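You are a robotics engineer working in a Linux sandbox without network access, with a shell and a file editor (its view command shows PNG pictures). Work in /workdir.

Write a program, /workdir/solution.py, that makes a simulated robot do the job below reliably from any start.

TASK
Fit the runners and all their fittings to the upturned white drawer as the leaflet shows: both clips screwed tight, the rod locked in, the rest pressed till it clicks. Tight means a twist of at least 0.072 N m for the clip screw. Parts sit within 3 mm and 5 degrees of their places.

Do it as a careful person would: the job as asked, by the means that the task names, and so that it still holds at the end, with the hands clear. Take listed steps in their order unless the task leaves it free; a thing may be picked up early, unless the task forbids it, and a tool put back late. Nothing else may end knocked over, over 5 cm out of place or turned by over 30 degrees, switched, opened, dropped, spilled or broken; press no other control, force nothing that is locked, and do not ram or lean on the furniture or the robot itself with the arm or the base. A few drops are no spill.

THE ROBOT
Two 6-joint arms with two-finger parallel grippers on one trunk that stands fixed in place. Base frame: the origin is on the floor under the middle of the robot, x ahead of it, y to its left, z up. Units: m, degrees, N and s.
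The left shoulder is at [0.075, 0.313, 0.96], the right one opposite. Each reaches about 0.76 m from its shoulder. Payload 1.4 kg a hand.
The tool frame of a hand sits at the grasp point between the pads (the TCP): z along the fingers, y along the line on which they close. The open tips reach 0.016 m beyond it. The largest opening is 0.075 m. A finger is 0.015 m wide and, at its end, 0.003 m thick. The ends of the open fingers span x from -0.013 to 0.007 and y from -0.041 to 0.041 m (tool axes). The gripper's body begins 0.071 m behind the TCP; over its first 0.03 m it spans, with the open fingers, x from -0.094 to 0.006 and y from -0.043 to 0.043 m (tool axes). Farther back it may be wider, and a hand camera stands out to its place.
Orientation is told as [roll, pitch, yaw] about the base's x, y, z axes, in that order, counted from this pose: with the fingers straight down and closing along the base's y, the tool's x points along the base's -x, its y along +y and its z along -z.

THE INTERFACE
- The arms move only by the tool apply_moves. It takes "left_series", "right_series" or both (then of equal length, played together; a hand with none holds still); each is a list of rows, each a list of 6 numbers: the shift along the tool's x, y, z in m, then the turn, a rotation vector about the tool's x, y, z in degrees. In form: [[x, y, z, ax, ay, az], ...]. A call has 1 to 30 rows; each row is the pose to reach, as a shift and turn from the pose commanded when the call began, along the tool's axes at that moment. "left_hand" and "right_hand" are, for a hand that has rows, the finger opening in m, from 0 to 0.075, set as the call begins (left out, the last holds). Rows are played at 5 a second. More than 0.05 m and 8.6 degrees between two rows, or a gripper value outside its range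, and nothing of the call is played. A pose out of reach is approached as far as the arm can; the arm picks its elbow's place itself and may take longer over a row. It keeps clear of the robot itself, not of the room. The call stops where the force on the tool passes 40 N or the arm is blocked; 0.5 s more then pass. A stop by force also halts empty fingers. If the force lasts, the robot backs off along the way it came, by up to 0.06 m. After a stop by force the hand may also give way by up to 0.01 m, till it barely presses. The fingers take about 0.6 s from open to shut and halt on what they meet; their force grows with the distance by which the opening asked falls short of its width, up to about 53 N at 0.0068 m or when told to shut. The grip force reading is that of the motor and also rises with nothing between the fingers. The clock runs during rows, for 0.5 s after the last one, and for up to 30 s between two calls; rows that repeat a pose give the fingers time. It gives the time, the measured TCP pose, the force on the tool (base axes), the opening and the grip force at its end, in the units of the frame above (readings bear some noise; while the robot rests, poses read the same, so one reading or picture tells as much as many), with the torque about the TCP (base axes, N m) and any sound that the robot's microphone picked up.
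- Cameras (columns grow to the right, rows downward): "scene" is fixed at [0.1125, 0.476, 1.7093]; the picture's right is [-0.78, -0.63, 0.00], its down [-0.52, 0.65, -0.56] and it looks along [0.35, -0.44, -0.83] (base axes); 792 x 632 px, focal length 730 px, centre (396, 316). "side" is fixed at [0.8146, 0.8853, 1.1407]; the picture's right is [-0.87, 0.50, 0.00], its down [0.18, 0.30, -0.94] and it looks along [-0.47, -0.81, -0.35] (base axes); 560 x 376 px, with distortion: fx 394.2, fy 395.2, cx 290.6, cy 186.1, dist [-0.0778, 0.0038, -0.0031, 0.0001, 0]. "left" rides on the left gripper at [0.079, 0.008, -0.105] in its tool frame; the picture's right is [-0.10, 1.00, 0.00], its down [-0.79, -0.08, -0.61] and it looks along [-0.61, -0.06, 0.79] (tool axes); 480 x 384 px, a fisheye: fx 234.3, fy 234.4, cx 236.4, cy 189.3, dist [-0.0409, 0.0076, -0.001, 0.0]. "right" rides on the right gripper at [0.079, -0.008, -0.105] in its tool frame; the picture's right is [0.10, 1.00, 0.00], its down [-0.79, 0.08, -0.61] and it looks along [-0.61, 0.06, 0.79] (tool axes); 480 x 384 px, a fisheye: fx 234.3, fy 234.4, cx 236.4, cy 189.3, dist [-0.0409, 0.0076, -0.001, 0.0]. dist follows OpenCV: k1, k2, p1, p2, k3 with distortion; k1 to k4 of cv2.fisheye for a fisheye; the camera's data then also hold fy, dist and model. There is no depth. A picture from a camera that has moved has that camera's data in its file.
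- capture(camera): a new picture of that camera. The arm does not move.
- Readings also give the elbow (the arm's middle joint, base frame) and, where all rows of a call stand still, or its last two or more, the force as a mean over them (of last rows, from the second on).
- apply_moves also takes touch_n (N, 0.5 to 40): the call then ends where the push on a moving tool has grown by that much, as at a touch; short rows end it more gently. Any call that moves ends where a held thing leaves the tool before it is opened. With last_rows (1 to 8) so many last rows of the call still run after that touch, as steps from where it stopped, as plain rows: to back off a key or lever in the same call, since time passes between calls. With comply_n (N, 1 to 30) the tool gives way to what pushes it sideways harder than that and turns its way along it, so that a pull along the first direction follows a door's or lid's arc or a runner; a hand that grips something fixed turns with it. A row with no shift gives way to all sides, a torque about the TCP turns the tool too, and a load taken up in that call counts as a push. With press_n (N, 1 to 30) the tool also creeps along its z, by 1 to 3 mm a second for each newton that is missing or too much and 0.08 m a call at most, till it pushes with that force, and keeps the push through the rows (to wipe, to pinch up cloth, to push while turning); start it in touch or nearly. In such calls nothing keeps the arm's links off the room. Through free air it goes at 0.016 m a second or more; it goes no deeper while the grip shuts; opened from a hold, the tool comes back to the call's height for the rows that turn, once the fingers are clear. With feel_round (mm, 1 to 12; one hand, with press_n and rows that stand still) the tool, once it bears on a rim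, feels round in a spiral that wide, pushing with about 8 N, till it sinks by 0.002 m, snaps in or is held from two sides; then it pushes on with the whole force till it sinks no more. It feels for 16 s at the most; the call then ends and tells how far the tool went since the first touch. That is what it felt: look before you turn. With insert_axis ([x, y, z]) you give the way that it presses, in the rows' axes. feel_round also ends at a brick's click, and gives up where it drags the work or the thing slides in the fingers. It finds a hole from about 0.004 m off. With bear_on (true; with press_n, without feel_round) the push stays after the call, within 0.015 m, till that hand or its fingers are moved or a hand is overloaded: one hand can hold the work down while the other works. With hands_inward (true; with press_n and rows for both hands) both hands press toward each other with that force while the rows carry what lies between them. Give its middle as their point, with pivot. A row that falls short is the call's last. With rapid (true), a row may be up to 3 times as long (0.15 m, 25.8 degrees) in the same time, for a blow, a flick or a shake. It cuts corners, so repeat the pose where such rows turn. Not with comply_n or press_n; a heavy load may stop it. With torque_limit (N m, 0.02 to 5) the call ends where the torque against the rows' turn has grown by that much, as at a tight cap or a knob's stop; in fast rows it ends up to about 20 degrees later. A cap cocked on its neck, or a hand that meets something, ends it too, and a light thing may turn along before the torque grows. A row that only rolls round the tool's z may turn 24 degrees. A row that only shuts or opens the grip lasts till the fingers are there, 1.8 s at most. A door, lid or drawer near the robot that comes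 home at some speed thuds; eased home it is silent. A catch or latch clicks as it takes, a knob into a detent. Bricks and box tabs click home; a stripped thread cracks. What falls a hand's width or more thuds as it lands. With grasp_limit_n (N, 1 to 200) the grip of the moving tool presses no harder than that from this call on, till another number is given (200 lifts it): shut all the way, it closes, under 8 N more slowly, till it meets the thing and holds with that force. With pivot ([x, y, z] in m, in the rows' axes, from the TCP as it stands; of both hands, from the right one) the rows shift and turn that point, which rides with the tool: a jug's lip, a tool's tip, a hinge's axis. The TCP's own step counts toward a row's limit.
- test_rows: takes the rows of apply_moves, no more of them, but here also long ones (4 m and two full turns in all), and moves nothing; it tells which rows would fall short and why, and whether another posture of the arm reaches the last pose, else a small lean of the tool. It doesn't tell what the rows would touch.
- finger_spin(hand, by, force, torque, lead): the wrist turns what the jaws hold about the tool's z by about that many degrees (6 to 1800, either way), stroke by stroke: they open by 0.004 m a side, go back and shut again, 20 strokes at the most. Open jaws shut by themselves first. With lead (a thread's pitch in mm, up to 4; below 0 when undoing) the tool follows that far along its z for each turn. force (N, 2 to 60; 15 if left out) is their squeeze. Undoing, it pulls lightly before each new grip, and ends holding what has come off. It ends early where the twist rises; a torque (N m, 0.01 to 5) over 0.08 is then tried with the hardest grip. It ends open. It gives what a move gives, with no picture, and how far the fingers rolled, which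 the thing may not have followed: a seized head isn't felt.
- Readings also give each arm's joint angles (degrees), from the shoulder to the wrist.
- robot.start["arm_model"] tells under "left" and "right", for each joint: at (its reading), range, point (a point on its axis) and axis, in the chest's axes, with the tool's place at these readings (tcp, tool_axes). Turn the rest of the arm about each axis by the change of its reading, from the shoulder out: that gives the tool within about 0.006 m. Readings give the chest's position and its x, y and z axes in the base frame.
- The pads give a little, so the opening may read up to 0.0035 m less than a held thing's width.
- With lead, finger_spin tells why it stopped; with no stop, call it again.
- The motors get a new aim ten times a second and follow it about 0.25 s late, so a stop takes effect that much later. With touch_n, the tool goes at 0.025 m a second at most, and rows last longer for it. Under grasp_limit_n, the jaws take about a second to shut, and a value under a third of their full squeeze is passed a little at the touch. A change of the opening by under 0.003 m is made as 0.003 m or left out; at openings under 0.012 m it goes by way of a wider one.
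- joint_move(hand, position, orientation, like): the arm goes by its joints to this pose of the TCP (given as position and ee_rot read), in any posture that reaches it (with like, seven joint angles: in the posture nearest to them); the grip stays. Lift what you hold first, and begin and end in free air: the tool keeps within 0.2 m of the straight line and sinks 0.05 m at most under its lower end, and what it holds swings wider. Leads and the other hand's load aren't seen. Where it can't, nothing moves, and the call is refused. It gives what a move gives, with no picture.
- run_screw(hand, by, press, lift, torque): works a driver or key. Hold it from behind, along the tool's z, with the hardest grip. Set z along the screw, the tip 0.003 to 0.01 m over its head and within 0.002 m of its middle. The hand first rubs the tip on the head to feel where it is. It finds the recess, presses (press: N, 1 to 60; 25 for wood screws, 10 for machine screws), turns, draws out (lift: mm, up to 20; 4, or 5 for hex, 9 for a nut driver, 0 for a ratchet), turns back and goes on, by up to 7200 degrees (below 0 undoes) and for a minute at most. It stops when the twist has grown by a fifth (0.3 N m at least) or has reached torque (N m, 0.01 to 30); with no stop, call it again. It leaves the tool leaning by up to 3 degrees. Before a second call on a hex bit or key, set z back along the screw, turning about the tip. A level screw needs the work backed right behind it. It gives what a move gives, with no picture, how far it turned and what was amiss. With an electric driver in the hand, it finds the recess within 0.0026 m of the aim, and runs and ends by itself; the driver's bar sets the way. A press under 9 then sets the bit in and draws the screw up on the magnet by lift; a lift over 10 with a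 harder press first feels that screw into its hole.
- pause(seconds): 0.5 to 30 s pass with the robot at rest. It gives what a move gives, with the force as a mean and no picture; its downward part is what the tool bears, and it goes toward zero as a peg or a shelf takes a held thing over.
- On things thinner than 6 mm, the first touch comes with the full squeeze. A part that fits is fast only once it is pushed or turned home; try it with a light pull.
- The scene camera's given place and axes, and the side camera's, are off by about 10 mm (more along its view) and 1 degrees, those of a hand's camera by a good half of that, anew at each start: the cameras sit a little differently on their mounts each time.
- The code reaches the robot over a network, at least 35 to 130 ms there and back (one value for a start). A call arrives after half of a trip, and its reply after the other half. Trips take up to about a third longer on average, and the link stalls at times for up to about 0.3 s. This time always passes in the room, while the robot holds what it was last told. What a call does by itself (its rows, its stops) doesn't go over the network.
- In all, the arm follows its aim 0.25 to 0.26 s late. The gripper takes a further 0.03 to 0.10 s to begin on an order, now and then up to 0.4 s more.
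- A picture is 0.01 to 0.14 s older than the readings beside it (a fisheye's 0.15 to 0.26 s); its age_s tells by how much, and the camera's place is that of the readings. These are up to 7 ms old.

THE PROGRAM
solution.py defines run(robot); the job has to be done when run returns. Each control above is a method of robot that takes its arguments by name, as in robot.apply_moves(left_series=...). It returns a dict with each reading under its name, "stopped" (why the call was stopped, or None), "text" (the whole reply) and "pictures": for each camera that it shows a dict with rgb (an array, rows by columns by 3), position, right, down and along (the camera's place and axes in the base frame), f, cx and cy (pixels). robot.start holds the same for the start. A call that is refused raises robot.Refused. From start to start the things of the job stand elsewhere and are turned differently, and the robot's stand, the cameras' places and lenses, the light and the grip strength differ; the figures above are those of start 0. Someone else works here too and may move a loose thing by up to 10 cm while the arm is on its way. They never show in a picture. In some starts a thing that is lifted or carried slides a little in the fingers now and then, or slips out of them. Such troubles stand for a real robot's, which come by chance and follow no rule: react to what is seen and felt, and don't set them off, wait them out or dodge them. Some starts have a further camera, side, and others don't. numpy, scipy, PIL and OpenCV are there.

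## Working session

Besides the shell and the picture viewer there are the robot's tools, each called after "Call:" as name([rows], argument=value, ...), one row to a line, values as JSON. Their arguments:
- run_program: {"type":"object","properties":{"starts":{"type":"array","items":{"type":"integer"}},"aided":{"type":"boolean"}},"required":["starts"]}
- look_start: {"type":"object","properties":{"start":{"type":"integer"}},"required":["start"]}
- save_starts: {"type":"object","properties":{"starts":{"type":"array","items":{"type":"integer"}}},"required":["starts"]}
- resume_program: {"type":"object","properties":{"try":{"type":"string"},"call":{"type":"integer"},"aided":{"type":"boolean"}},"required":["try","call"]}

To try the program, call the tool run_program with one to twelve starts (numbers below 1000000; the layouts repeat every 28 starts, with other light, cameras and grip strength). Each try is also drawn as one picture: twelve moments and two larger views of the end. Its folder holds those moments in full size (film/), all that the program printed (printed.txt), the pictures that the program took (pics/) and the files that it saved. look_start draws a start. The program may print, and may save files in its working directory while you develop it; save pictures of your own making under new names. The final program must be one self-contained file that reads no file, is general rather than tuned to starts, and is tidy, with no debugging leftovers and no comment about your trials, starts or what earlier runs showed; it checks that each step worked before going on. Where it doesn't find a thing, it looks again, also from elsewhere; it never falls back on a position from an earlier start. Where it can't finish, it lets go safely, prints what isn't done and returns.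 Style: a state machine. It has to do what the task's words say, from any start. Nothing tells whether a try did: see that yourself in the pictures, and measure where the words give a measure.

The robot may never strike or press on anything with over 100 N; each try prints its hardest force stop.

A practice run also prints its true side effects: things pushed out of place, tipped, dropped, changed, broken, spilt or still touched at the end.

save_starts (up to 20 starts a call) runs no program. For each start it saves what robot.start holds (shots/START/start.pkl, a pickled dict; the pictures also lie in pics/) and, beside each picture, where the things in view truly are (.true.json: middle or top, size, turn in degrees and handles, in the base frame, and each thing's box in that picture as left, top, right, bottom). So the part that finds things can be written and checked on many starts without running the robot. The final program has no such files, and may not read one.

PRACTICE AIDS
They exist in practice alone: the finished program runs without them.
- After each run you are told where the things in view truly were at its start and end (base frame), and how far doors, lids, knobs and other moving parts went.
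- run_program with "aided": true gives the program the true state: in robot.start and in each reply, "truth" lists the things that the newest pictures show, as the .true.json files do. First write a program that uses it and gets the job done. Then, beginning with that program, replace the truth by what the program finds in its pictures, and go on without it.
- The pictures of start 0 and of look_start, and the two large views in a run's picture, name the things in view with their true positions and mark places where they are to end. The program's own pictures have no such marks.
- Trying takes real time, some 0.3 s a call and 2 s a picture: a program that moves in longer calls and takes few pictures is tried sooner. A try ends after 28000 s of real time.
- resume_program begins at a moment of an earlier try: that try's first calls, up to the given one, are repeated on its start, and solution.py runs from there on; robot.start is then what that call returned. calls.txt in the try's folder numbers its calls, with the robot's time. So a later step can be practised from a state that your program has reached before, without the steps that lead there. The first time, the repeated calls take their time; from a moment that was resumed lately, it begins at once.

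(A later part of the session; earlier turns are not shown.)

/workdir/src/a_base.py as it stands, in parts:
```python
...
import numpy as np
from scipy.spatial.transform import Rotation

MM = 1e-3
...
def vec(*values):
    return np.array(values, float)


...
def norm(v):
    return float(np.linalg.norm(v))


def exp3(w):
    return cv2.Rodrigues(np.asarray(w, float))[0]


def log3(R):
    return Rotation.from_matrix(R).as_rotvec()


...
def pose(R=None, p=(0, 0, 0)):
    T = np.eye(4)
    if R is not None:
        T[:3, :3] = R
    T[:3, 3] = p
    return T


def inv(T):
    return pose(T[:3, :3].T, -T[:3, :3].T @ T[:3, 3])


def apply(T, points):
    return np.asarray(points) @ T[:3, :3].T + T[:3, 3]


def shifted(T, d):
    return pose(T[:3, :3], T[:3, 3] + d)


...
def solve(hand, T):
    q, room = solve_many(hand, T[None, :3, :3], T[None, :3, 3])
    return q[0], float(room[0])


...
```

View /workdir/v/a.png

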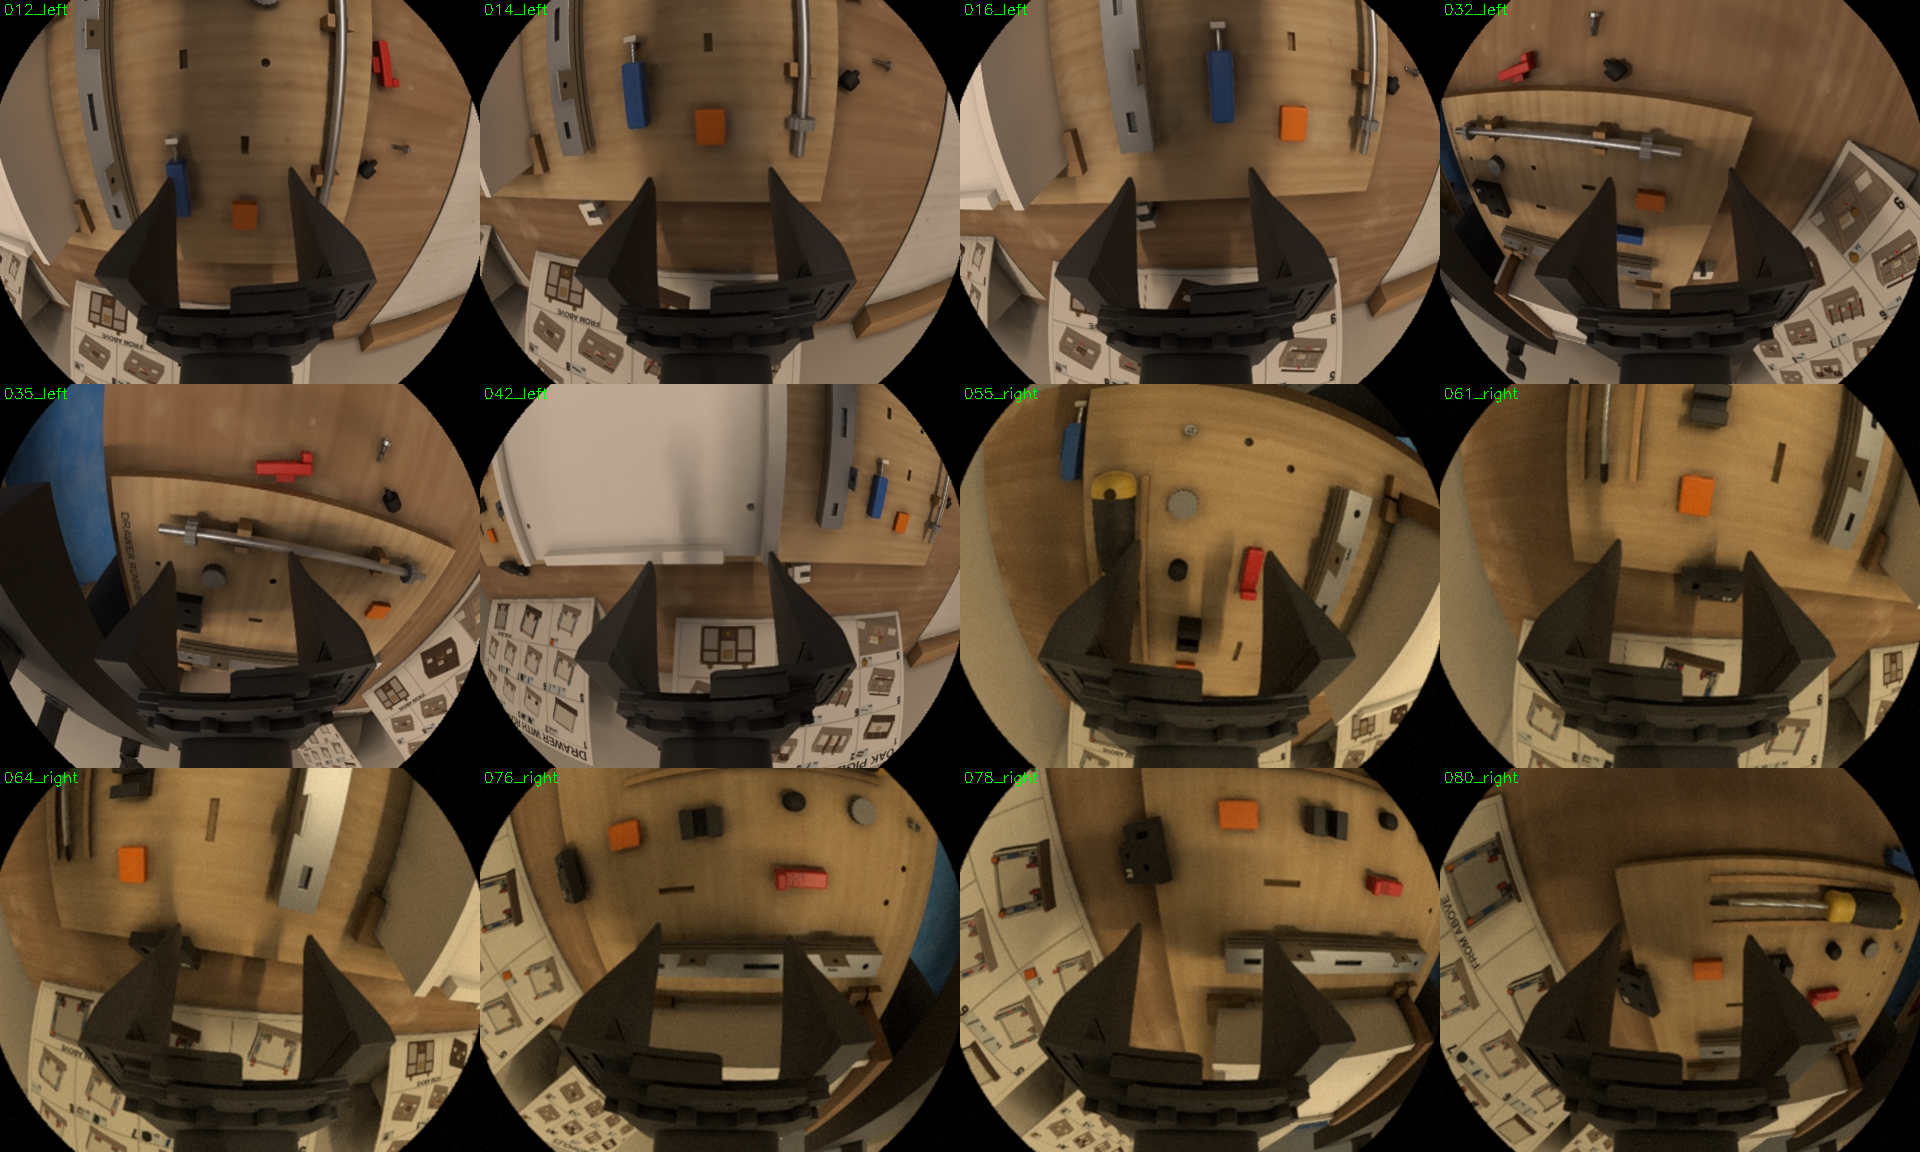

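View /workdir/v/b.png

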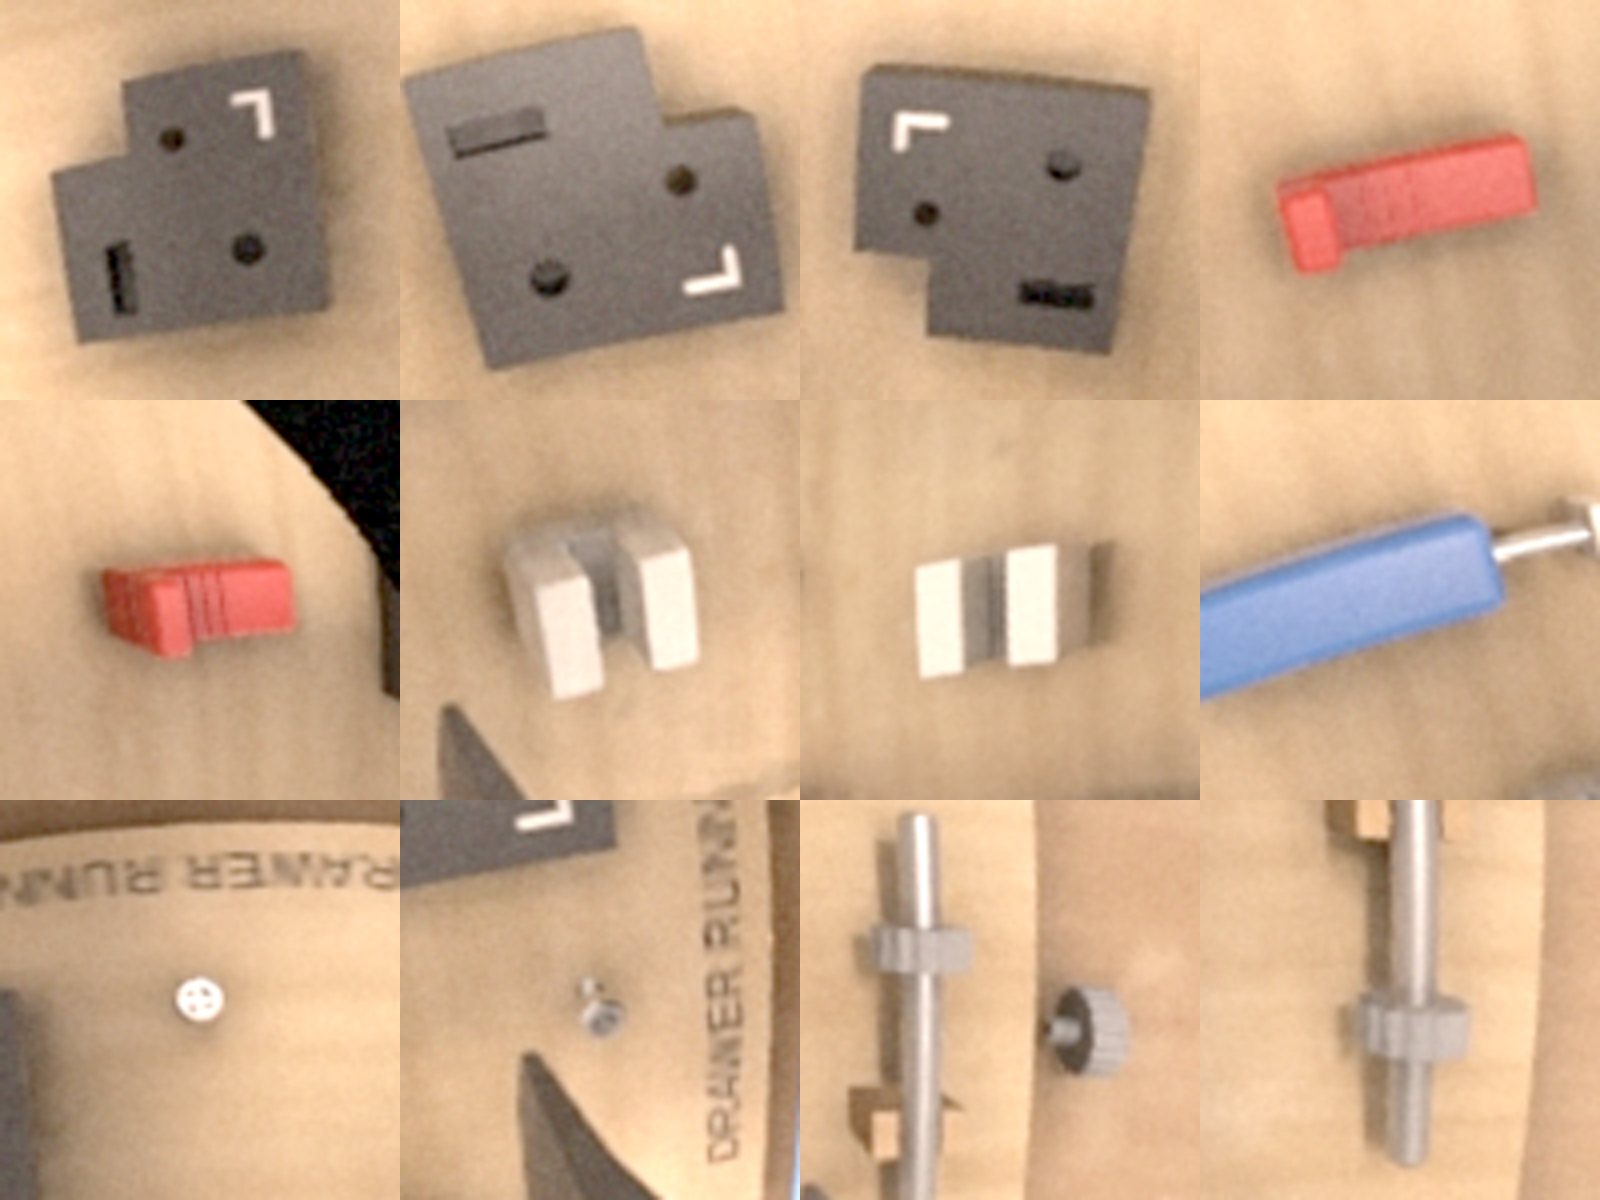

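```bash
cd /workdir; sed -i 's/^from scipy.spatial.transform import Rotation/from scipy.spatial import ConvexHull\nfrom scipy.spatial.transform import Rotation/' src/a_base.py
cat > src/b_shapes.py <<'E'

# ---------------------------------------------------------------- shapes: unions of convex solids, in mm

PAINTS = {
    'unknown': (120, 110, 100), 'table': (150, 108, 76), 'board': (178, 138, 88), 'block': (150, 104, 60),
    'white': (215, 198, 184), 'walnut': (120, 80, 50), 'pit': (62, 46, 30), 'bore': (105, 92, 82),
    'black': (42, 38, 36), 'deep': (20, 18, 17), 'steel': (122, 116, 116), 'grey': (112, 106, 102),
    'red': (160, 36, 30), 'blue': (48, 72, 128), 'orange': (205, 92, 26), 'ivory': (200, 185, 162),
    'hand': (46, 42, 41), 'yellow': (200, 150, 50), 'paper': (205, 185, 162)}
PAINT = {name: i for i, name in enumerate(PAINTS)}
COLOURS = np.array(list(PAINTS.values()), np.float32)
MARK = 0.04


def box(paint, x0, x1, y0, y1, z0, z1):
    return paint, np.array([[x, y, z] for x in (x0, x1) for y in (y0, y1) for z in (z0, z1)], float)


def soft_box(paint, x0, x1, y0, y1, z0, z1, r):
    """A box with edges rounded by r."""
    h = math.sqrt(0.5)
    octant = np.array([[1, 0, 0], [0, 1, 0], [0, 0, 1], [h, h, 0], [h, 0, h], [0, h, h]]) * r
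    inner = box(paint, x0 + r, x1 - r, y0 + r, y1 - r, z0 + r, z1 - r)[1]
    signs = box(paint, -1, 1, -1, 1, -1, 1)[1]
    return paint, np.vstack([c + s * octant for c, s in zip(inner, signs)])


def lathe(paint, x, y, profile, axis=2, sides=20):
    """A convex body of revolution; profile lists (radius, place along the axis)."""
    a = np.arange(sides) * 2 * math.pi / sides
    grow = 2 / (1 + math.cos(math.pi / sides))
    V = np.vstack([np.c_[x + grow * r * np.cos(a), y + grow * r * np.sin(a), np.full(sides, z)] for r, z in profile])
    return paint, np.roll(V, axis - 2, 1)


def peg(paint, x, y, r, z0, z1, axis=2, sides=20):
    return lathe(paint, x, y, [(r, z0), (r, z1)], axis, sides)


def round_hole(paint, x, y, r, z):
    return peg(paint, x, y, r, z - MARK, z + MARK, sides=16)


def slot_hole(paint, x, y, length, width, z):
    return box(paint, x - length / 2, x + length / 2, y - width / 2, y + width / 2, z - MARK, z + MARK)


def mirrored(solids, side):
    return [(paint, V * [1, side, 1]) for paint, V in solids]


class Solid:
    def __init__(self, paint, V):
        self.paint, self.V = PAINT[paint], V
        hull = ConvexHull(V)
        planes, face = [], []
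        for e in hull.equations:
            same = [i for i, p in enumerate(planes) if p[:3] @ e[:3] > 1 - 1e-7]
            face.append(same[0] if same else len(planes))
            if not same:
                planes.append(e)
        self.N, self.D = np.array(planes)[:, :3], np.array(planes)[:, 3]
        self.edges = [(*np.delete(hull.simplices[i], k), face[i], face[j])
                      for i, near in enumerate(hull.neighbors) for k, j in enumerate(near) if face[i] < face[j]]
        self.centre = (V.min(0) + V.max(0)) / 2
        self.radius = np.linalg.norm(V - self.centre, axis=1).max()
        self.flat = np.ptp(V, axis=0).min() < 3 * MARK * MM


class Shape:
    """Convex solids with points spread along their edges."""

    def __init__(self, solids, spacing):
        self.solids = [Solid(paint, V * MM) for paint, V in solids]
        self.V = np.vstack([s.V for s in self.solids])
        self.centre = (self.V.min(0) + self.V.max(0)) / 2
        self.radius = np.linalg.norm(self.V - self.centre, axis=1).max()
        rows, first = [], 0
        for k, s in enumerate(self.solids):
            for a, b, f, g in s.edges:
                length = norm(s.V[a] - s.V[b])
                if length < 4 * MARK * MM or (s.flat and max(s.N[f][2], s.N[g][2]) < 0.9):
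                    continue
                n = max(1, round(length / (spacing * MM * (0.5 if s.flat else 1))))
                rows += [[k, first + a, first + b, (i + 0.5) / n, *s.N[f], *s.N[g]] for i in range(n)]
            first += len(s.V)
        rows = np.array(rows)
        self.owner, self.a, self.b = rows[:, :3].astype(int).T
        self.t, self.n1, self.n2 = rows[:, 3:4], rows[:, 4:7], rows[:, 7:10]
        self.points = self.V[self.a] * (1 - self.t) + self.V[self.b] * self.t
        along = self.V[self.b] - self.V[self.a]
        self.tangents = along / np.linalg.norm(along, axis=1, keepdims=True)
        self.crease = (self.n1 * self.n2).sum(1) < math.cos(math.radians(40))


class Body:
    """A shape at a pose."""

    def __init__(self, shape, T, name=''):
        self.shape, self.T, self.name = shape, T, name

    def moved(self, M):
        return Body(self.shape, M @ self.T, self.name)

    def centre(self):
        return apply(self.T, self.shape.centre)


def cast(origin, rays, bodies):
    """For unit rays from one origin: depth, body, solid, paint and normal of what each meets first."""
    n = len(rays)
    depth, which, part = np.full(n, np.inf), np.full(n, -1), np.full(n, -1)
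    paint, normal = np.zeros(n, int), np.zeros((n, 3))
    for b, body in enumerate(bodies):
        R = body.T[:3, :3]
        o = (origin - body.T[:3, 3]) @ R
        near = _toward(rays, R @ (body.shape.centre - o), body.shape.radius)
        if not len(near):
            continue
        local = rays[near] @ R
        for k, s in enumerate(body.shape.solids):
            pick = _toward(local, s.centre - o, s.radius)
            if not len(pick):
                continue
            outside = s.N @ o + s.D
            slope = s.N @ local[pick].T
            front = np.flatnonzero(outside > 0)
            if not len(front):
                continue
            enter = outside[front, None] / np.maximum(-slope[front], 1e-12)
            leave = (-outside[outside <= 0, None] / np.maximum(slope[outside <= 0], 1e-12)).min(0)
            t = enter.max(0)
            hit = (t < leave) & (t < depth[near[pick]])
            at = near[pick[hit]]
            depth[at], which[at], part[at], paint[at] = t[hit], b, k, s.paint
            normal[at] = s.N[front[enter[:, hit].argmax(0)]] @ R.T
    return depth, which, part, paint, normal


def _toward(rays, centre, radius):
    reach = centre @ centre - radius * radius
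    return np.arange(len(rays)) if reach <= 0 else np.flatnonzero(rays @ centre > math.sqrt(reach))

E
cat > src/c_vision.py <<'E'

# ---------------------------------------------------------------- pictures and edge fitting

class View:
    """A picture with its lens and the camera's pose T; own holds the bodies that ride with the camera."""

    def __init__(self, picture):
        self.rgb = np.asarray(picture['rgb'], np.float32)
        self.height, self.width = self.rgb.shape[:2]
        self.focal = vec(picture['f'], picture.get('fy', picture['f']))
        self.middle = vec(picture['cx'], picture['cy'])
        self.model = picture.get('model', 'pinhole')
        self.dist = np.asarray(picture.get('dist', np.zeros(5)), float)
        axes = np.array([picture[k] for k in ('right', 'down', 'along')], float).T
        self.T = pose(Rotation.from_matrix(axes).as_matrix(), picture['position'])
        self.own, self.others = [], []
        self.gain = np.ones(3, np.float32)
        self._slopes = {}

    def slopes(self, sigma):
        if sigma not in self._slopes:
            soft = cv2.GaussianBlur(self.rgb, (0, 0), sigma)
            self._slopes[sigma] = [cv2.Scharr(soft, -1, dx, 1 - dx, scale=1 / 32) for dx in (1, 0)]
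        return self._slopes[sigma]

    def _bent(self, a):
        k, a2 = self.dist, a * a
        return a * (1 + a2 * (k[0] + a2 * (k[1] + a2 * (k[2] + a2 * k[3]))))

    def _distort(self, u):
        k1, k2, p1, p2, k3 = self.dist
        x, y = u[:, 0], u[:, 1]
        r2 = np.minimum(x * x + y * y, 2.0)
        s = 1 + r2 * (k1 + r2 * (k2 + r2 * k3))
        return np.c_[x * s + 2 * p1 * x * y + p2 * (r2 + 2 * x * x), y * s + p1 * (r2 + 2 * y * y) + 2 * p2 * x * y]

    def project(self, points):
        c = (np.atleast_2d(points) - self.T[:3, 3]) @ self.T[:3, :3]
        if self.model == 'fisheye':
            r = np.maximum(np.hypot(c[:, 0], c[:, 1]), 1e-9)
            u = c[:, :2] * (self._bent(np.minimum(np.arctan2(r, c[:, 2]), 1.8)) / r)[:, None]
        else:
            u = self._distort(c[:, :2] / np.maximum(c[:, 2:], 1e-4))
        return u * self.focal + self.middle

    def rays(self, pixels):
        u = (np.atleast_2d(pixels) - self.middle) / self.focal
        if self.model == 'fisheye':
            r = np.maximum(np.hypot(u[:, 0], u[:, 1]), 1e-9)
            a = r.copy()
            for _ in range(6):
                a += r - self._bent(a)
            c = np.c_[u * (np.sin(a) / r)[:, None], np.cos(a)]
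        else:
            v = u.copy()
            for _ in range(6):
                v += u - self._distort(v)
            c = np.c_[v, np.ones(len(v))]
            c /= np.linalg.norm(c, axis=1, keepdims=True)
        return c @ self.T[:3, :3].T

    def inside(self, pixels, margin=3):
        x, y = pixels[:, 0], pixels[:, 1]
        ok = (x > margin) & (y > margin) & (x < self.width - 1 - margin) & (y < self.height - 1 - margin)
        if self.model == 'fisheye':
            ok &= np.hypot(x - self.middle[0], y - self.middle[1]) < 1.05 * self.focal[0] - margin
        return ok

    def riders(self):
        return [b.moved(self.T) for b in self.own] + self.others

    def sample(self, image, pixels, how=cv2.INTER_LINEAR):
        p = np.asarray(pixels, np.float32)
        return cv2.remap(image, p[..., 0], p[..., 1], how, borderMode=cv2.BORDER_REPLICATE)


def shade(paint, normal):
    """The colour that a face of this paint and facing is expected to show."""
    return COLOURS[paint] * (0.68 + 0.32 * normal[:, 2:3]).astype(np.float32)


class Edges:
    """The edge points of the moving bodies that a view should show, with the colours on both sides."""

    def __init__(self, view, moving, fixed, most=900):
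        eye = view.T[:3, 3]
        points, tangents, ids = [], [], []
        for b, body in enumerate(moving):
            s, R = body.shape, body.T[:3, :3]
            to_eye = (eye - body.T[:3, 3]) @ R - s.points
            f1, f2 = (to_eye * s.n1).sum(1) > 0, (to_eye * s.n2).sum(1) > 0
            keep = np.flatnonzero((f1 != f2) | (f1 & s.crease))
            points.append(apply(body.T, s.points[keep]))
            tangents.append(s.tangents[keep] @ R.T)
            ids.append(np.c_[np.full(len(keep), b), s.owner[keep], keep])
        P, tangent, ids = np.vstack(points), np.vstack(tangents), np.vstack(ids)
        px, dist = view.project(P), np.linalg.norm(P - eye, axis=1)
        along = view.project(P + 1e-4 * tangent) - px
        length = np.linalg.norm(along, axis=1)
        keep = np.flatnonzero(view.inside(px) & (length > 0.2e-4 * view.focal[0] / dist))
        cell = np.c_[px[keep] // 2, np.arctan2(along[keep, 1], along[keep, 0]) % math.pi // 0.8, dist[keep] // 0.004]
        keep = keep[np.unique(cell @ [1, 1e3, 1e6, 1e7], return_index=True)[1]]
        if len(keep) > 2 * most:
            keep = np.random.default_rng(0).choice(keep, 2 * most, replace=False)
        P, tangent, ids, px, dist = P[keep], tangent[keep], ids[keep], px[keep], dist[keep]
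        normal = np.c_[-along[keep, 1], along[keep, 0]] / length[keep, None]
        offsets = vec(-0.35, 0.35, -2.2, 2.2)
        rays = view.rays((px[None] + offsets[:, None, None] * normal[None]).reshape(-1, 2))
        met = cast(eye, rays, list(moving) + list(fixed))
        depth, which, part, paint = (m.reshape(4, -1) for m in met[:4])
        facing = met[4].reshape(4, -1, 3)
        slack = 0.0003 + 2.0 * dist / view.focal[0]
        mine = (which[:2] == ids[:, 0]) & (part[:2] == ids[:, 1]) & (np.abs(depth[:2] - dist) < slack)
        seen = mine.any(0) & (depth[:2] > dist - slack).all(0)
        alike = lambda i, j: (paint[i] == paint[j]) & ((facing[i] * facing[j]).sum(1) > 0.8)
        keep = np.flatnonzero(seen & ~alike(2, 3) & ~(alike(0, 1) & (alike(0, 2) | alike(1, 3))))
        self.view, self.P, self.tangent, self.ids = view, P[keep], tangent[keep], ids[keep]
        self.paints = paint[2:, keep]
        self.colours = [shade(paint[i, keep], facing[i, keep]) * view.gain for i in (2, 3)]
        step = self.colours[1] - self.colours[0]
        size = np.linalg.norm(step, axis=1)
        self.signed = (size > 0.22 * np.linalg.norm(self.colours[0] + self.colours[1], axis=1) / 2) \
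            & (self.paints > 0).all(0)
        self.step = np.where(self.signed[:, None], step / np.maximum(size, 1e-6)[:, None], 0.577).astype(np.float32)
        self.crease = self.paints[0] == self.paints[1]
        self.clean = ((paint[0] == paint[2]) & (paint[1] == paint[3]))[keep]
        self.weight = np.where(self.clean, 1.0, 0.3) * np.where(self.crease, 0.5, 1.0)

    def __len__(self):
        return len(self.P)

    def place(self, M):
        P = apply(M, self.P)
        px = self.view.project(P)
        along = self.view.project(P + 1e-4 * self.tangent @ M[:3, :3].T) - px
        along /= np.maximum(np.linalg.norm(along, axis=1, keepdims=True), 1e-9)
        return P, px, np.c_[-along[:, 1], along[:, 0]]

    def response(self, pixels, normal, sigma):
        """How strongly the picture shows each expected edge at these pixels (points by places)."""
        gx, gy = (self.view.sample(g, pixels) for g in self.view.slopes(sigma))
        n = normal.astype(np.float32)[:, None, None, :]
        across, along = gx * n[..., 0] + gy * n[..., 1], gy * n[..., 0] - gx * n[..., 1]
        size = np.sqrt((across * across).sum(2))
        signed = (across * self.step[:, None]).sum(2)
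        value = np.where(self.signed[:, None], size * np.clip(2.5 * signed / (size + 1e-6) + 0.25, 0, 1), size)
        return value, np.maximum(value - np.sqrt((along * along).sum(2)), 0)

    def search(self, M, reach):
        """The nearest convincing edge across each point: its pixel, normal and weight."""
        _, px, normal = self.place(M)
        s = np.arange(-math.ceil(reach) - 1, math.ceil(reach) + 1.1, 0.5)
        value, pure = self.response(px[:, None] + s[None, :, None] * normal[:, None], normal, 0.7)
        mid = value[:, 2:-2]
        peak = (mid >= value[:, 1:-3]) & (mid > value[:, 3:-1])
        merit = pure[:, 2:-2] ** 2 / (pure[:, 2:-2] ** 2 + (4.0 * self.view.gain.mean()) ** 2)
        rank = peak * merit * (1 + 0.02 * np.minimum(mid, 25)) * np.exp(-0.5 * (s[2:-2] / (0.7 * reach)) ** 2)
        best, i = rank.argmax(1), np.arange(len(px))
        a, b, c = value[i, best], value[i, best + 2], value[i, best + 4]
        offset = s[best + 2] + np.clip(0.5 * (a - c) / np.minimum(a - 2 * b + c, -1e-6), -0.5, 0.5)
        found = px + offset[:, None] * normal
        return found, normal, merit[i, best] * peak[i, best] * self.view.inside(found, 2)

    def linear(self, M, found, normal, centre):
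        """Misses in pixels, and their change with a shift and a turn about centre."""
        P = apply(M, self.P)
        px = self.view.project(P)
        G = np.stack([((self.view.project(P + 1e-5 * e) - px) * normal).sum(1) for e in np.eye(3)], 1) / 1e-5
        return ((found - px) * normal).sum(1), np.hstack([G, np.cross(P - centre, G)])


def nudge(x, centre):
    R = exp3(x[3:])
    return pose(R, centre + x[:3] - R @ centre)


def offset_of(M, centre):
    return np.r_[apply(M, centre) - centre, log3(M[:3, :3])]


def stiffness(shift, degrees, R=np.eye(3)):
    """A prior's information matrix from its spreads along and about the axes of R."""
    spread = np.r_[np.broadcast_to(shift, 3), np.radians(np.broadcast_to(degrees, 3))]
    B = np.kron(np.eye(2), R)
    return B @ np.diag(spread ** -2.0) @ B.T


class Fit:
    """The rigid motion M that lays the moving bodies' edges on those of the pictures."""

    def __init__(self, views, moving, fixed, centre, prior, start=None, reaches=(6, 4, 2.5, 1.5), most=900):
        M = np.eye(4) if start is None else start
        self.M, self.score, self.count, self.covariance = M, 0.0, 0, np.linalg.inv(prior)
        sets, basis = [], None
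        for reach in reaches:
            if basis is None or self._drift(sets, M @ inv(basis)) > 1.0:
                now, basis = [b.moved(M) for b in moving], M
                sets = [e for e in (Edges(v, now, fixed + v.riders(), most) for v in views) if len(e) > 3]
            if not sets:
                return
            found = [e.search(M @ inv(basis), reach) for e in sets]
            for width in (0.5 * reach, 0.3 * reach, 0.25 * reach):
                H, g = prior.copy(), -prior @ offset_of(M, centre)
                pivot, misses = apply(M, centre), []
                for e, (px, normal, merit) in zip(sets, found):
                    miss, J = e.linear(M @ inv(basis), px, normal, pivot)
                    w = merit * e.weight / (1 + (miss / max(width, 0.5)) ** 2) ** 2
                    w = w / (0.35 ** 2 * (2 + len(e) / 40))
                    H += J.T @ (J * w[:, None])
                    g += J.T @ (w * miss)
                    misses.append(miss)
                M = nudge(np.linalg.solve(H, g), pivot) @ M
        self.M, self.sets, self.covariance = M, sets, np.linalg.inv(H)
        self.agree = [f[2] * np.exp(-0.5 * (miss / 0.7) ** 2) for f, miss in zip(found, misses)]
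        self.count = sum(len(e) for e in sets)
        self.score = float(sum(a @ e.weight for a, e in zip(self.agree, sets)) / sum(e.weight.sum() for e in sets))

    @staticmethod
    def _drift(sets, M):
        return max(np.abs(e.view.project(apply(M, e.P)) - e.view.project(e.P)).max() for e in sets)


def best_swings(view, moving, fixed, reach, rolls=(0,), keep=1):
    """Turns of the bodies about the camera that best lay their edges on the picture's, found by trying."""
    edges = Edges(view, moving, fixed + view.riders(), 250)
    if len(edges) < 8:
        return [np.eye(4)]
    s = np.arange(-reach, reach + 0.1, 2.0) / view.focal[0]
    grid = np.array([[a, b, math.radians(r)] for r in rolls for a in s for b in s])
    _, px, normal = edges.place(np.eye(4))
    eye, axes = view.T[:3, 3], view.T[:3, :3]
    flow = np.stack([(edges.place(nudge(np.r_[0, 0, 0, 0.01 * axes[:, k]], eye))[1] - px) / 0.01 for k in range(3)], 1)
    pure = edges.response(px[:, None] + grid @ flow, normal, 1.4)[1]
    total = edges.weight @ (pure ** 2 / (pure ** 2 + (4.0 * view.gain.mean()) ** 2))
    swings = []
    for _ in range(keep):
        best = grid[total.argmax()]
        swings.append(nudge(np.r_[0, 0, 0, axes @ best], eye))
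        total[np.abs(grid - best)[:, :2].max(1) < 5 / view.focal[0]] = -1
    return swings

E
cat > tools/dev.py <<'E'
import sys,json,glob,pickle,os
def load(*names):
    src=''.join(open(f'/workdir/src/{n}.py').read() for n in names)
    open('/tmp/_all.py','w').write(src)
    g=sys._getframe(1).f_globals
    exec(compile(src,'/tmp/_all.py','exec'),g)
import cv2,numpy as np
np.set_printoptions(precision=4,suppress=True,linewidth=160)
def pic(f):
    p=json.load(open(f[:-4]+'.json')); p['rgb']=cv2.imread(f)[:,:,::-1].copy(); return p
def draw(view,sets,sc=2,agree=None,crop=None,gamma=0.7):
    im=(np.clip(view.rgb/np.percentile(view.rgb,99),0,1)**gamma*255).astype(np.uint8)[:,:,::-1]
    x0,y0=0,0
    if crop is not None:
        x0,y0,S=int(crop[0]-crop[2]//2),int(crop[1]-crop[2]//2),crop[2]
        im=cv2.copyMakeBorder(im,400,400,400,400,0)[y0+400:y0+400+S,x0+400:x0+400+S]
    im=cv2.resize(im,None,fx=sc,fy=sc,interpolation=cv2.INTER_CUBIC)
    for k,px in enumerate(sets):
        for i,p in enumerate(px):
            a=1 if agree is None else agree[k][i]
            q=((p-[x0,y0]+0.5)*sc-0.5)*16
            if abs(q).max()<1e6: cv2.circle(im,(int(q[0]),int(q[1])),12,(0,255,0) if a>0.4 else (255,0,255),-1,cv2.LINE_AA,4)
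    return im
def grid(ims,cols,out='/workdir/v/a.png'):
    h=max(i.shape[0] for i in ims);w=max(i.shape[1] for i in ims)
    M=np.zeros(((len(ims)+cols-1)//cols*h,cols*w,3),np.uint8)
    for k,i in enumerate(ims): M[k//cols*h:k//cols*h+i.shape[0],k%cols*w:k%cols*w+i.shape[1]]=i
    cv2.imwrite(out,M)
def truth(s):
    return json.load(open(f'/workdir/shots/{s}/pics/000_scene.true.json'))['things']
def centre(s):
    t={x['name']:x['centre'] for x in truth(s%28)}
    r=t['right runner']
    return np.array([r[0],r[1]+0.212,0.72])
E
cat > tools/c.py <<'E'
from dev import *
load('a_base','b_shapes','c_vision')
# top-down rectified picture at given heights
v=View(pic('shots/0/pics/000_scene.png'));c=centre(0)
def onz(u,w,z): d=v.rays([u/2-.25,w/2-.25])[0];p=v.T[:3,3];return ((p+d*(z-p[2])/d[2]-c)*1000).round(1)
for n,u,w,z in [('clipL',592,1125,.75),('clipR',1076,574,.75),('boardc',138,1032,.738),('boardc',894,334,.738),('boardc',1224,513,.738),('holeL',550,745,.795),('holeR',761,541,.795),('hL',723,873,.795),('hR',928,646,.795),('a',795,818,.795),('a',890,711,.795),('b',789,842,.795),('b',913,702,.795),('c',778,866,.795),('c',933,690,.795),
 ('wall',481,719,.807),('wall',491,711,.807),('wall',725,496,.807),('wall',736,488,.807),('back',524,683,.807),('back',536,692,.807),('back',699,522,.807),('back',709,529,.807),('front',727,927,.815),('front',746,941,.815),('front',1000,623,.815),('front',1015,633,.815),('frontlow',748,991,.738),('walllow',495,765,.738),
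 ('blk',472,770,.746),('blk',483,762,.746),('blk',513,803,.746),('blk',523,794,.746),('blk',705,981,.746),('blk',722,966,.746),('blk',721,995,.746),('blk',731,1000,.746),('blk',750,1016,.746),('blk',770,1000,.746),('blk',753,987,.746)]:
    print(n,onz(u,w,z),end='; ')
E
python3 tools/c.py
```

```text
clipL [-122.4  293.8   30. ]; clipR [-127.2 -277.1   30. ]; boardc [163.6 439.5  18. ]; boardc [ 159.2 -415.7   18. ]; boardc [-187.3 -419.4   18. ]; holeL [ 73. 122.  75.]; holeR [  72.2 -116.1   75. ]; hL [-88.8 120.5  75. ]; hR [ -89.1 -117.6   75. ]; a [-101.    57.3   75. ]; a [-100.8  -53.9   75. ]; b [-109.3   74.3   75. ]; b [-109.3  -70.7   75. ]; c [-114.7   93.1   75. ]; c [-114.7  -88.3   75. ]; wall [120.5 141.4  87. ]; wall [119.7 132.2  87. ]; wall [ 117.4 -126.1   87. ]; wall [ 115.8 -137.9   87. ]; back [118.  100.3  87. ]; back [105.7 100.3  87. ]; back [116.3 -93.1  87. ]; back [105.6 -92.7  87. ]; front [-122.2  154.7   95. ]; front [-138.   154.3   95. ]; front [-125.4 -156.    95. ]; front [-139.1 -155.5   95. ]; frontlow [-140.6  158.5   18. ]; walllow [122.2 142.   18. ]; blk [128.4 158.1  26. ]; blk [126.8 148.1  26. ]; blk [ 84.7 158.6  26. ]; blk [ 84.3 148.6  26. ]; blk [-115.1  173.7   26. ]; blk [-117.2  158.1   26. ]; blk [-130.1  174.4   26. ]; blk [-137.7  172.8   26. ]; blk [-154.9  173.3   26. ]; blk [-158.4  156.2   26. ]; blk [-143.5  156.3   26. ]; 
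```

```bash
cd /workdir; cat > tools/pm.py <<'E'
# parametric model for measuring
from types import SimpleNamespace as NS
P0=dict(bx=175,by=430,bz=18, dy=140,dt=12,dx0=-115,dx1=127,dz=75,wz=87,backt=12,backy=97,backz=87,ft=16,fy=155,fz=96,
 rhx0=-80,rhx1=81,rhy=118,rhr=3.2,ax=-92,ay=55,sx=-100,sy=72,sr=2.5,cx=-106,cy=91,
 k1x0=93,k1x1=137,k1y0=142,k1y1=152,kz=26,k2x0=-131,k2x1=-107,k2y0=157,k2y1=169,k3x0=-147,k3x1=-133,k3y0=146,k3y1=169,
 cl_x=-115,cl_y=285,cl_h=12,cl_nx=-6,cl_ny=-10,cl_sx=-12,cl_sy=-2,cl_sr=2.6,cl_wx=12,cl_wy=10,cl_wr=3.2,cl_lx=13,cl_ly=-17,cl_ll=14,cl_lw=5,cl_a=26,cl_b=26,
 lv_x=-31,lv_y=285,lv_l=21,lv_w=7,lv_h=11,lv_t=14,lv_H=18,lv_bx=0,lv_bl=7,lv_bw=2.3,
 wh_x=-80,wh_y=345,wh_r=11,wh_h=10,wh_p=3,
 bu_x=-25,bu_y=345,bu_r=8,bu_h=14,bu_c=2,bu_p=3,
 da_x=76,da_y=275,da_l=26,da_w=8,da_h=16,da_e=-47,da_pt=4,da_pw=5,da_pz=8,da_ph=5,da_r=1.8,da_bx=0,da_bl=14,da_bw=2.3,
 be_x=40,be_y=330,be_l=14,be_w=11,be_h=22,be_s=4.5,be_f=8,be_bl=7,be_bw=2.3,
 lo_x=105,lo_y=330,lo_l=14,lo_w=11,lo_h=9,lo_bl=4.3,lo_bw=9,
 ru_x=0,ru_y=210,ru_l=117,ru_w=11,ru_h=22,ru_H=38,ru_o=15,ru_i=12,ru_a=-50,ru_b=68,ru_ll=10,ru_lz=12,ru_bx=-98,ru_br=3.2,ru_dx=15,ru_dl=30,ru_dw=5,ru_ex=98,ru_el=14,ru_ew=5,ru_p0=-83,ru_p1=78,
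 ro_y=395,ro_z=36,ro_l=124,ro_r=4,ro_px=95,ro_pw=4,ro_pr=10,cr_x=62,cr_l=5,cr_i=5,cr_o=11,cr_z=38,
 sc_x=-135,sc_y=345,sc_r=4.5,sc_h=6,sc_s=2.2,sc_z=6)
def model(P):
    p=NS(**P); M={}
    s=[box('table',-208,520,-605,590,-30,0),box('board',-p.bx,p.bx,-p.by,p.by,0,p.bz),
       box('white',p.dx0,p.dx1,-p.dy+p.dt,p.dy-p.dt,p.bz,p.dz),box('white',p.dx1-p.backt,p.dx1,-p.backy,p.backy,p.dz,p.backz),
       box('walnut',p.dx0-p.ft,p.dx0,-p.fy,p.fy,p.bz,p.fz)]
    half=[box('white',p.dx0,p.dx1,p.dy-p.dt,p.dy,p.bz,p.wz)]
    half+=[round_hole('bore',x,y,r,p.dz) for x,y,r in[(p.rhx0,p.rhy,p.rhr),(p.rhx1,p.rhy,p.rhr),(p.ax,p.ay,p.rhr),(p.sx,p.sy,p.sr),(p.cx,p.cy,p.rhr)]]
    half+=[box('block',p.k1x0,p.k1x1,p.k1y0,p.k1y1,p.bz,p.kz),box('block',p.k2x0,p.k2x1,p.k2y0,p.k2y1,p.bz,p.kz),box('block',p.k3x0,p.k3x1,p.k3y0,p.k3y1,p.bz,p.kz)]
    s+=half+mirrored(half,-1)
    for x in(-p.cr_x,p.cr_x):
        s+=[box('block',x-p.cr_l,x+p.cr_l,p.ro_y+a,p.ro_y+b,p.bz,p.cr_z) for a,b in((p.cr_i,p.cr_o),(-p.cr_o,-p.cr_i))]
    M['table']=(s[:1],(0,0,0));M['scene']=(s[1:],(0,0,0))
    for side,g in(('L',1),('R',-1)):
        def add(n,s,x,y,z=0): M[n+side]=(mirrored(s,g),(x,y*g,p.bz+z))
        add('clip',[box('black',p.cl_nx,p.cl_a,-p.cl_b,p.cl_b,0,p.cl_h),box('black',-p.cl_a,p.cl_nx,p.cl_ny,p.cl_b,0,p.cl_h),round_hole('deep',p.cl_sx,p.cl_sy,p.cl_sr,p.cl_h),round_hole('deep',p.cl_wx,p.cl_wy,p.cl_wr,p.cl_h),slot_hole('deep',p.cl_lx,p.cl_ly,p.cl_ll,p.cl_lw,p.cl_h),
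            peg('black',p.cl_sx+p.ax-p.sx,p.cl_sy+p.ay-p.sy,3,-6,0),peg('black',p.cl_sx+p.cx-p.sx,p.cl_sy+p.cy-p.sy,3,-6,0)],p.cl_x,p.cl_y)
        add('lever',[soft_box('red',-p.lv_l,p.lv_l,-p.lv_w,p.lv_w,0,p.lv_h,1.5),soft_box('red',p.lv_t,p.lv_l,-p.lv_w,p.lv_w,p.lv_h-4,p.lv_H,1.5),box('red',p.lv_bx-p.lv_bl,p.lv_bx+p.lv_bl,-p.lv_bw,p.lv_bw,-7,0)],p.lv_x,p.lv_y)
        add('wheel',[peg('grey',0,0,p.wh_r,0,p.wh_h),peg('grey',0,0,p.wh_p,-7,0)],p.wh_x,p.wh_y)
        add('buffer',[lathe('black',0,0,[(p.bu_r,0),(p.bu_r,p.bu_h-p.bu_c),(p.bu_r-p.bu_c,p.bu_h)]),peg('black',0,0,p.bu_p,-7,0)],p.bu_x,p.bu_y)
        add('damper',[soft_box('blue',-p.da_l,p.da_l,-p.da_w,p.da_w,0,p.da_h,2),peg('steel',0,p.da_pz,p.da_r,p.da_e+p.da_pt,-p.da_l,0,12),box('ivory',p.da_e,p.da_e+p.da_pt,-p.da_pw,p.da_pw,p.da_pz-p.da_ph,p.da_pz+p.da_ph),box('blue',p.da_bx-p.da_bl,p.da_bx+p.da_bl,-p.da_bw,p.da_bw,-6,0)],p.da_x,p.da_y)
        c='ivory' if g>0 else 'black'
        add('bearing',[box(c,-p.be_l,-p.be_s,-p.be_w,p.be_w,0,p.be_h),box(c,p.be_s,p.be_l,-p.be_w,p.be_w,0,p.be_h),box(c,-p.be_s,p.be_s,-p.be_w,p.be_w,0,p.be_f),box(c,-p.be_bl,p.be_bl,-p.be_bw,p.be_bw,-6,0)],p.be_x,p.be_y)
        add('lock',[soft_box('orange',-p.lo_l,p.lo_l,-p.lo_w,p.lo_w,0,p.lo_h,1),box('orange',-p.lo_bl,p.lo_bl,-p.lo_bw,p.lo_bw,-5,0)],p.lo_x,p.lo_y)
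        add('runner',[box('steel',-p.ru_l,p.ru_l,-p.ru_w,p.ru_w,0,p.ru_h)]+[box('steel',x-p.ru_ll,x+p.ru_ll,p.ru_i,p.ru_o,p.ru_lz,p.ru_H) for x in(p.ru_a,p.ru_b)]+
            [round_hole('deep',p.ru_bx,0,p.ru_br,p.ru_h),slot_hole('deep',p.ru_dx,0,p.ru_dl,p.ru_dw,p.ru_h),slot_hole('deep',p.ru_ex,0,p.ru_el,p.ru_ew,p.ru_h),peg('steel',p.ru_p0,0,3,-6,0),peg('steel',p.ru_p1,0,3,-6,0)],p.ru_x,p.ru_y)
        add('screw',[peg('steel',0,0,p.sc_r,0,p.sc_h),peg('steel',0,0,p.sc_s,p.sc_h-22,0)],p.sc_x,p.sc_y,p.sc_z)
    M['rod']=([peg('steel',0,0,p.ro_r,-p.ro_l,p.ro_l,0)]+[peg('grey',0,0,p.ro_pr,x-p.ro_pw,x+p.ro_pw,0) for x in(-p.ro_px,p.ro_px)],(0,p.ro_y,p.ro_z))
    return M
def bodies(P):
    return {n:Body(Shape(s,4 if n in('scene','table') else 3 if n[:2] in('ru','ro') else 1.5),pose(None,np.array(o)*MM),n) for n,(s,o) in model(P).items()}
LOOSE={15:'wheelL runnerL bufferR damperR',20:'clipR screwL leverL bufferL bearingL damperR',16:'wheelL bufferL wheelR bufferR damperR',0:'leverL bufferL bearingL bufferR bearingR lockR',
 10:'lockL wheelR bufferR lockR',25:'bufferL bearingL wheelR bearingR',22:'wheelL bufferL bearingL wheelR bufferR'}
E
cat > tools/c.py <<'E'
from dev import *
load('a_base','b_shapes','c_vision')
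exec(open('tools/pm.py').read())
t=time.time();B=bodies(P0);print(time.time()-t)
ims=[]
for s,f in [(15,'runs/005_start15/pics/005_left.png'),(15,'runs/005_start15/pics/039_left.png'),(20,'runs/005_start20/pics/012_left.png'),(20,'runs/005_start20/pics/076_right.png')]:
    v=View(pic(f)); v.T=shifted(v.T,-centre(s))
    mv=[b for n,b in B.items() if n not in LOOSE[s].split() and n!='table']
    t=time.time()
    M=best_swings(v,mv,[B['table']],24,(-3,0,3))[0];t1=time.time()
    F=Fit([v],mv,[B['table']],v.T[:3,3],stiffness(0.01,4),M,(10,8,6,4,2.5))
    print(t1-t,time.time()-t1,F.score,F.count,offset_of(F.M,v.T[:3,3]))
    v.T=inv(F.M)@v.T
    e=Edges(v,mv,[B['table']],3000)
    ims.append(draw(v,[v.project(e.P)]))
grid(ims,2)
E
python3 tools/c.py
```

```text
0.17331719398498535
0.09536075592041016 0.06327414512634277 0.3882941870753997 1019 [ 0.0077 -0.007   0.0032 -0.0469  0.0671  0.0351]
0.07739686965942383 0.08243417739868164 0.3880812764071483 1010 [ 0.     -0.0062  0.0017 -0.0071  0.0748  0.0138]
0.08113813400268555 0.07007718086242676 0.3318809553870095 1160 [ 0.0012  0.0022 -0.0037  0.0343  0.0172 -0.0773]
0.05049753189086914 0.07062959671020508 0.15055080034134938 707 [ 0.0039  0.0014 -0.0031 -0.053   0.1057  0.0133]
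```

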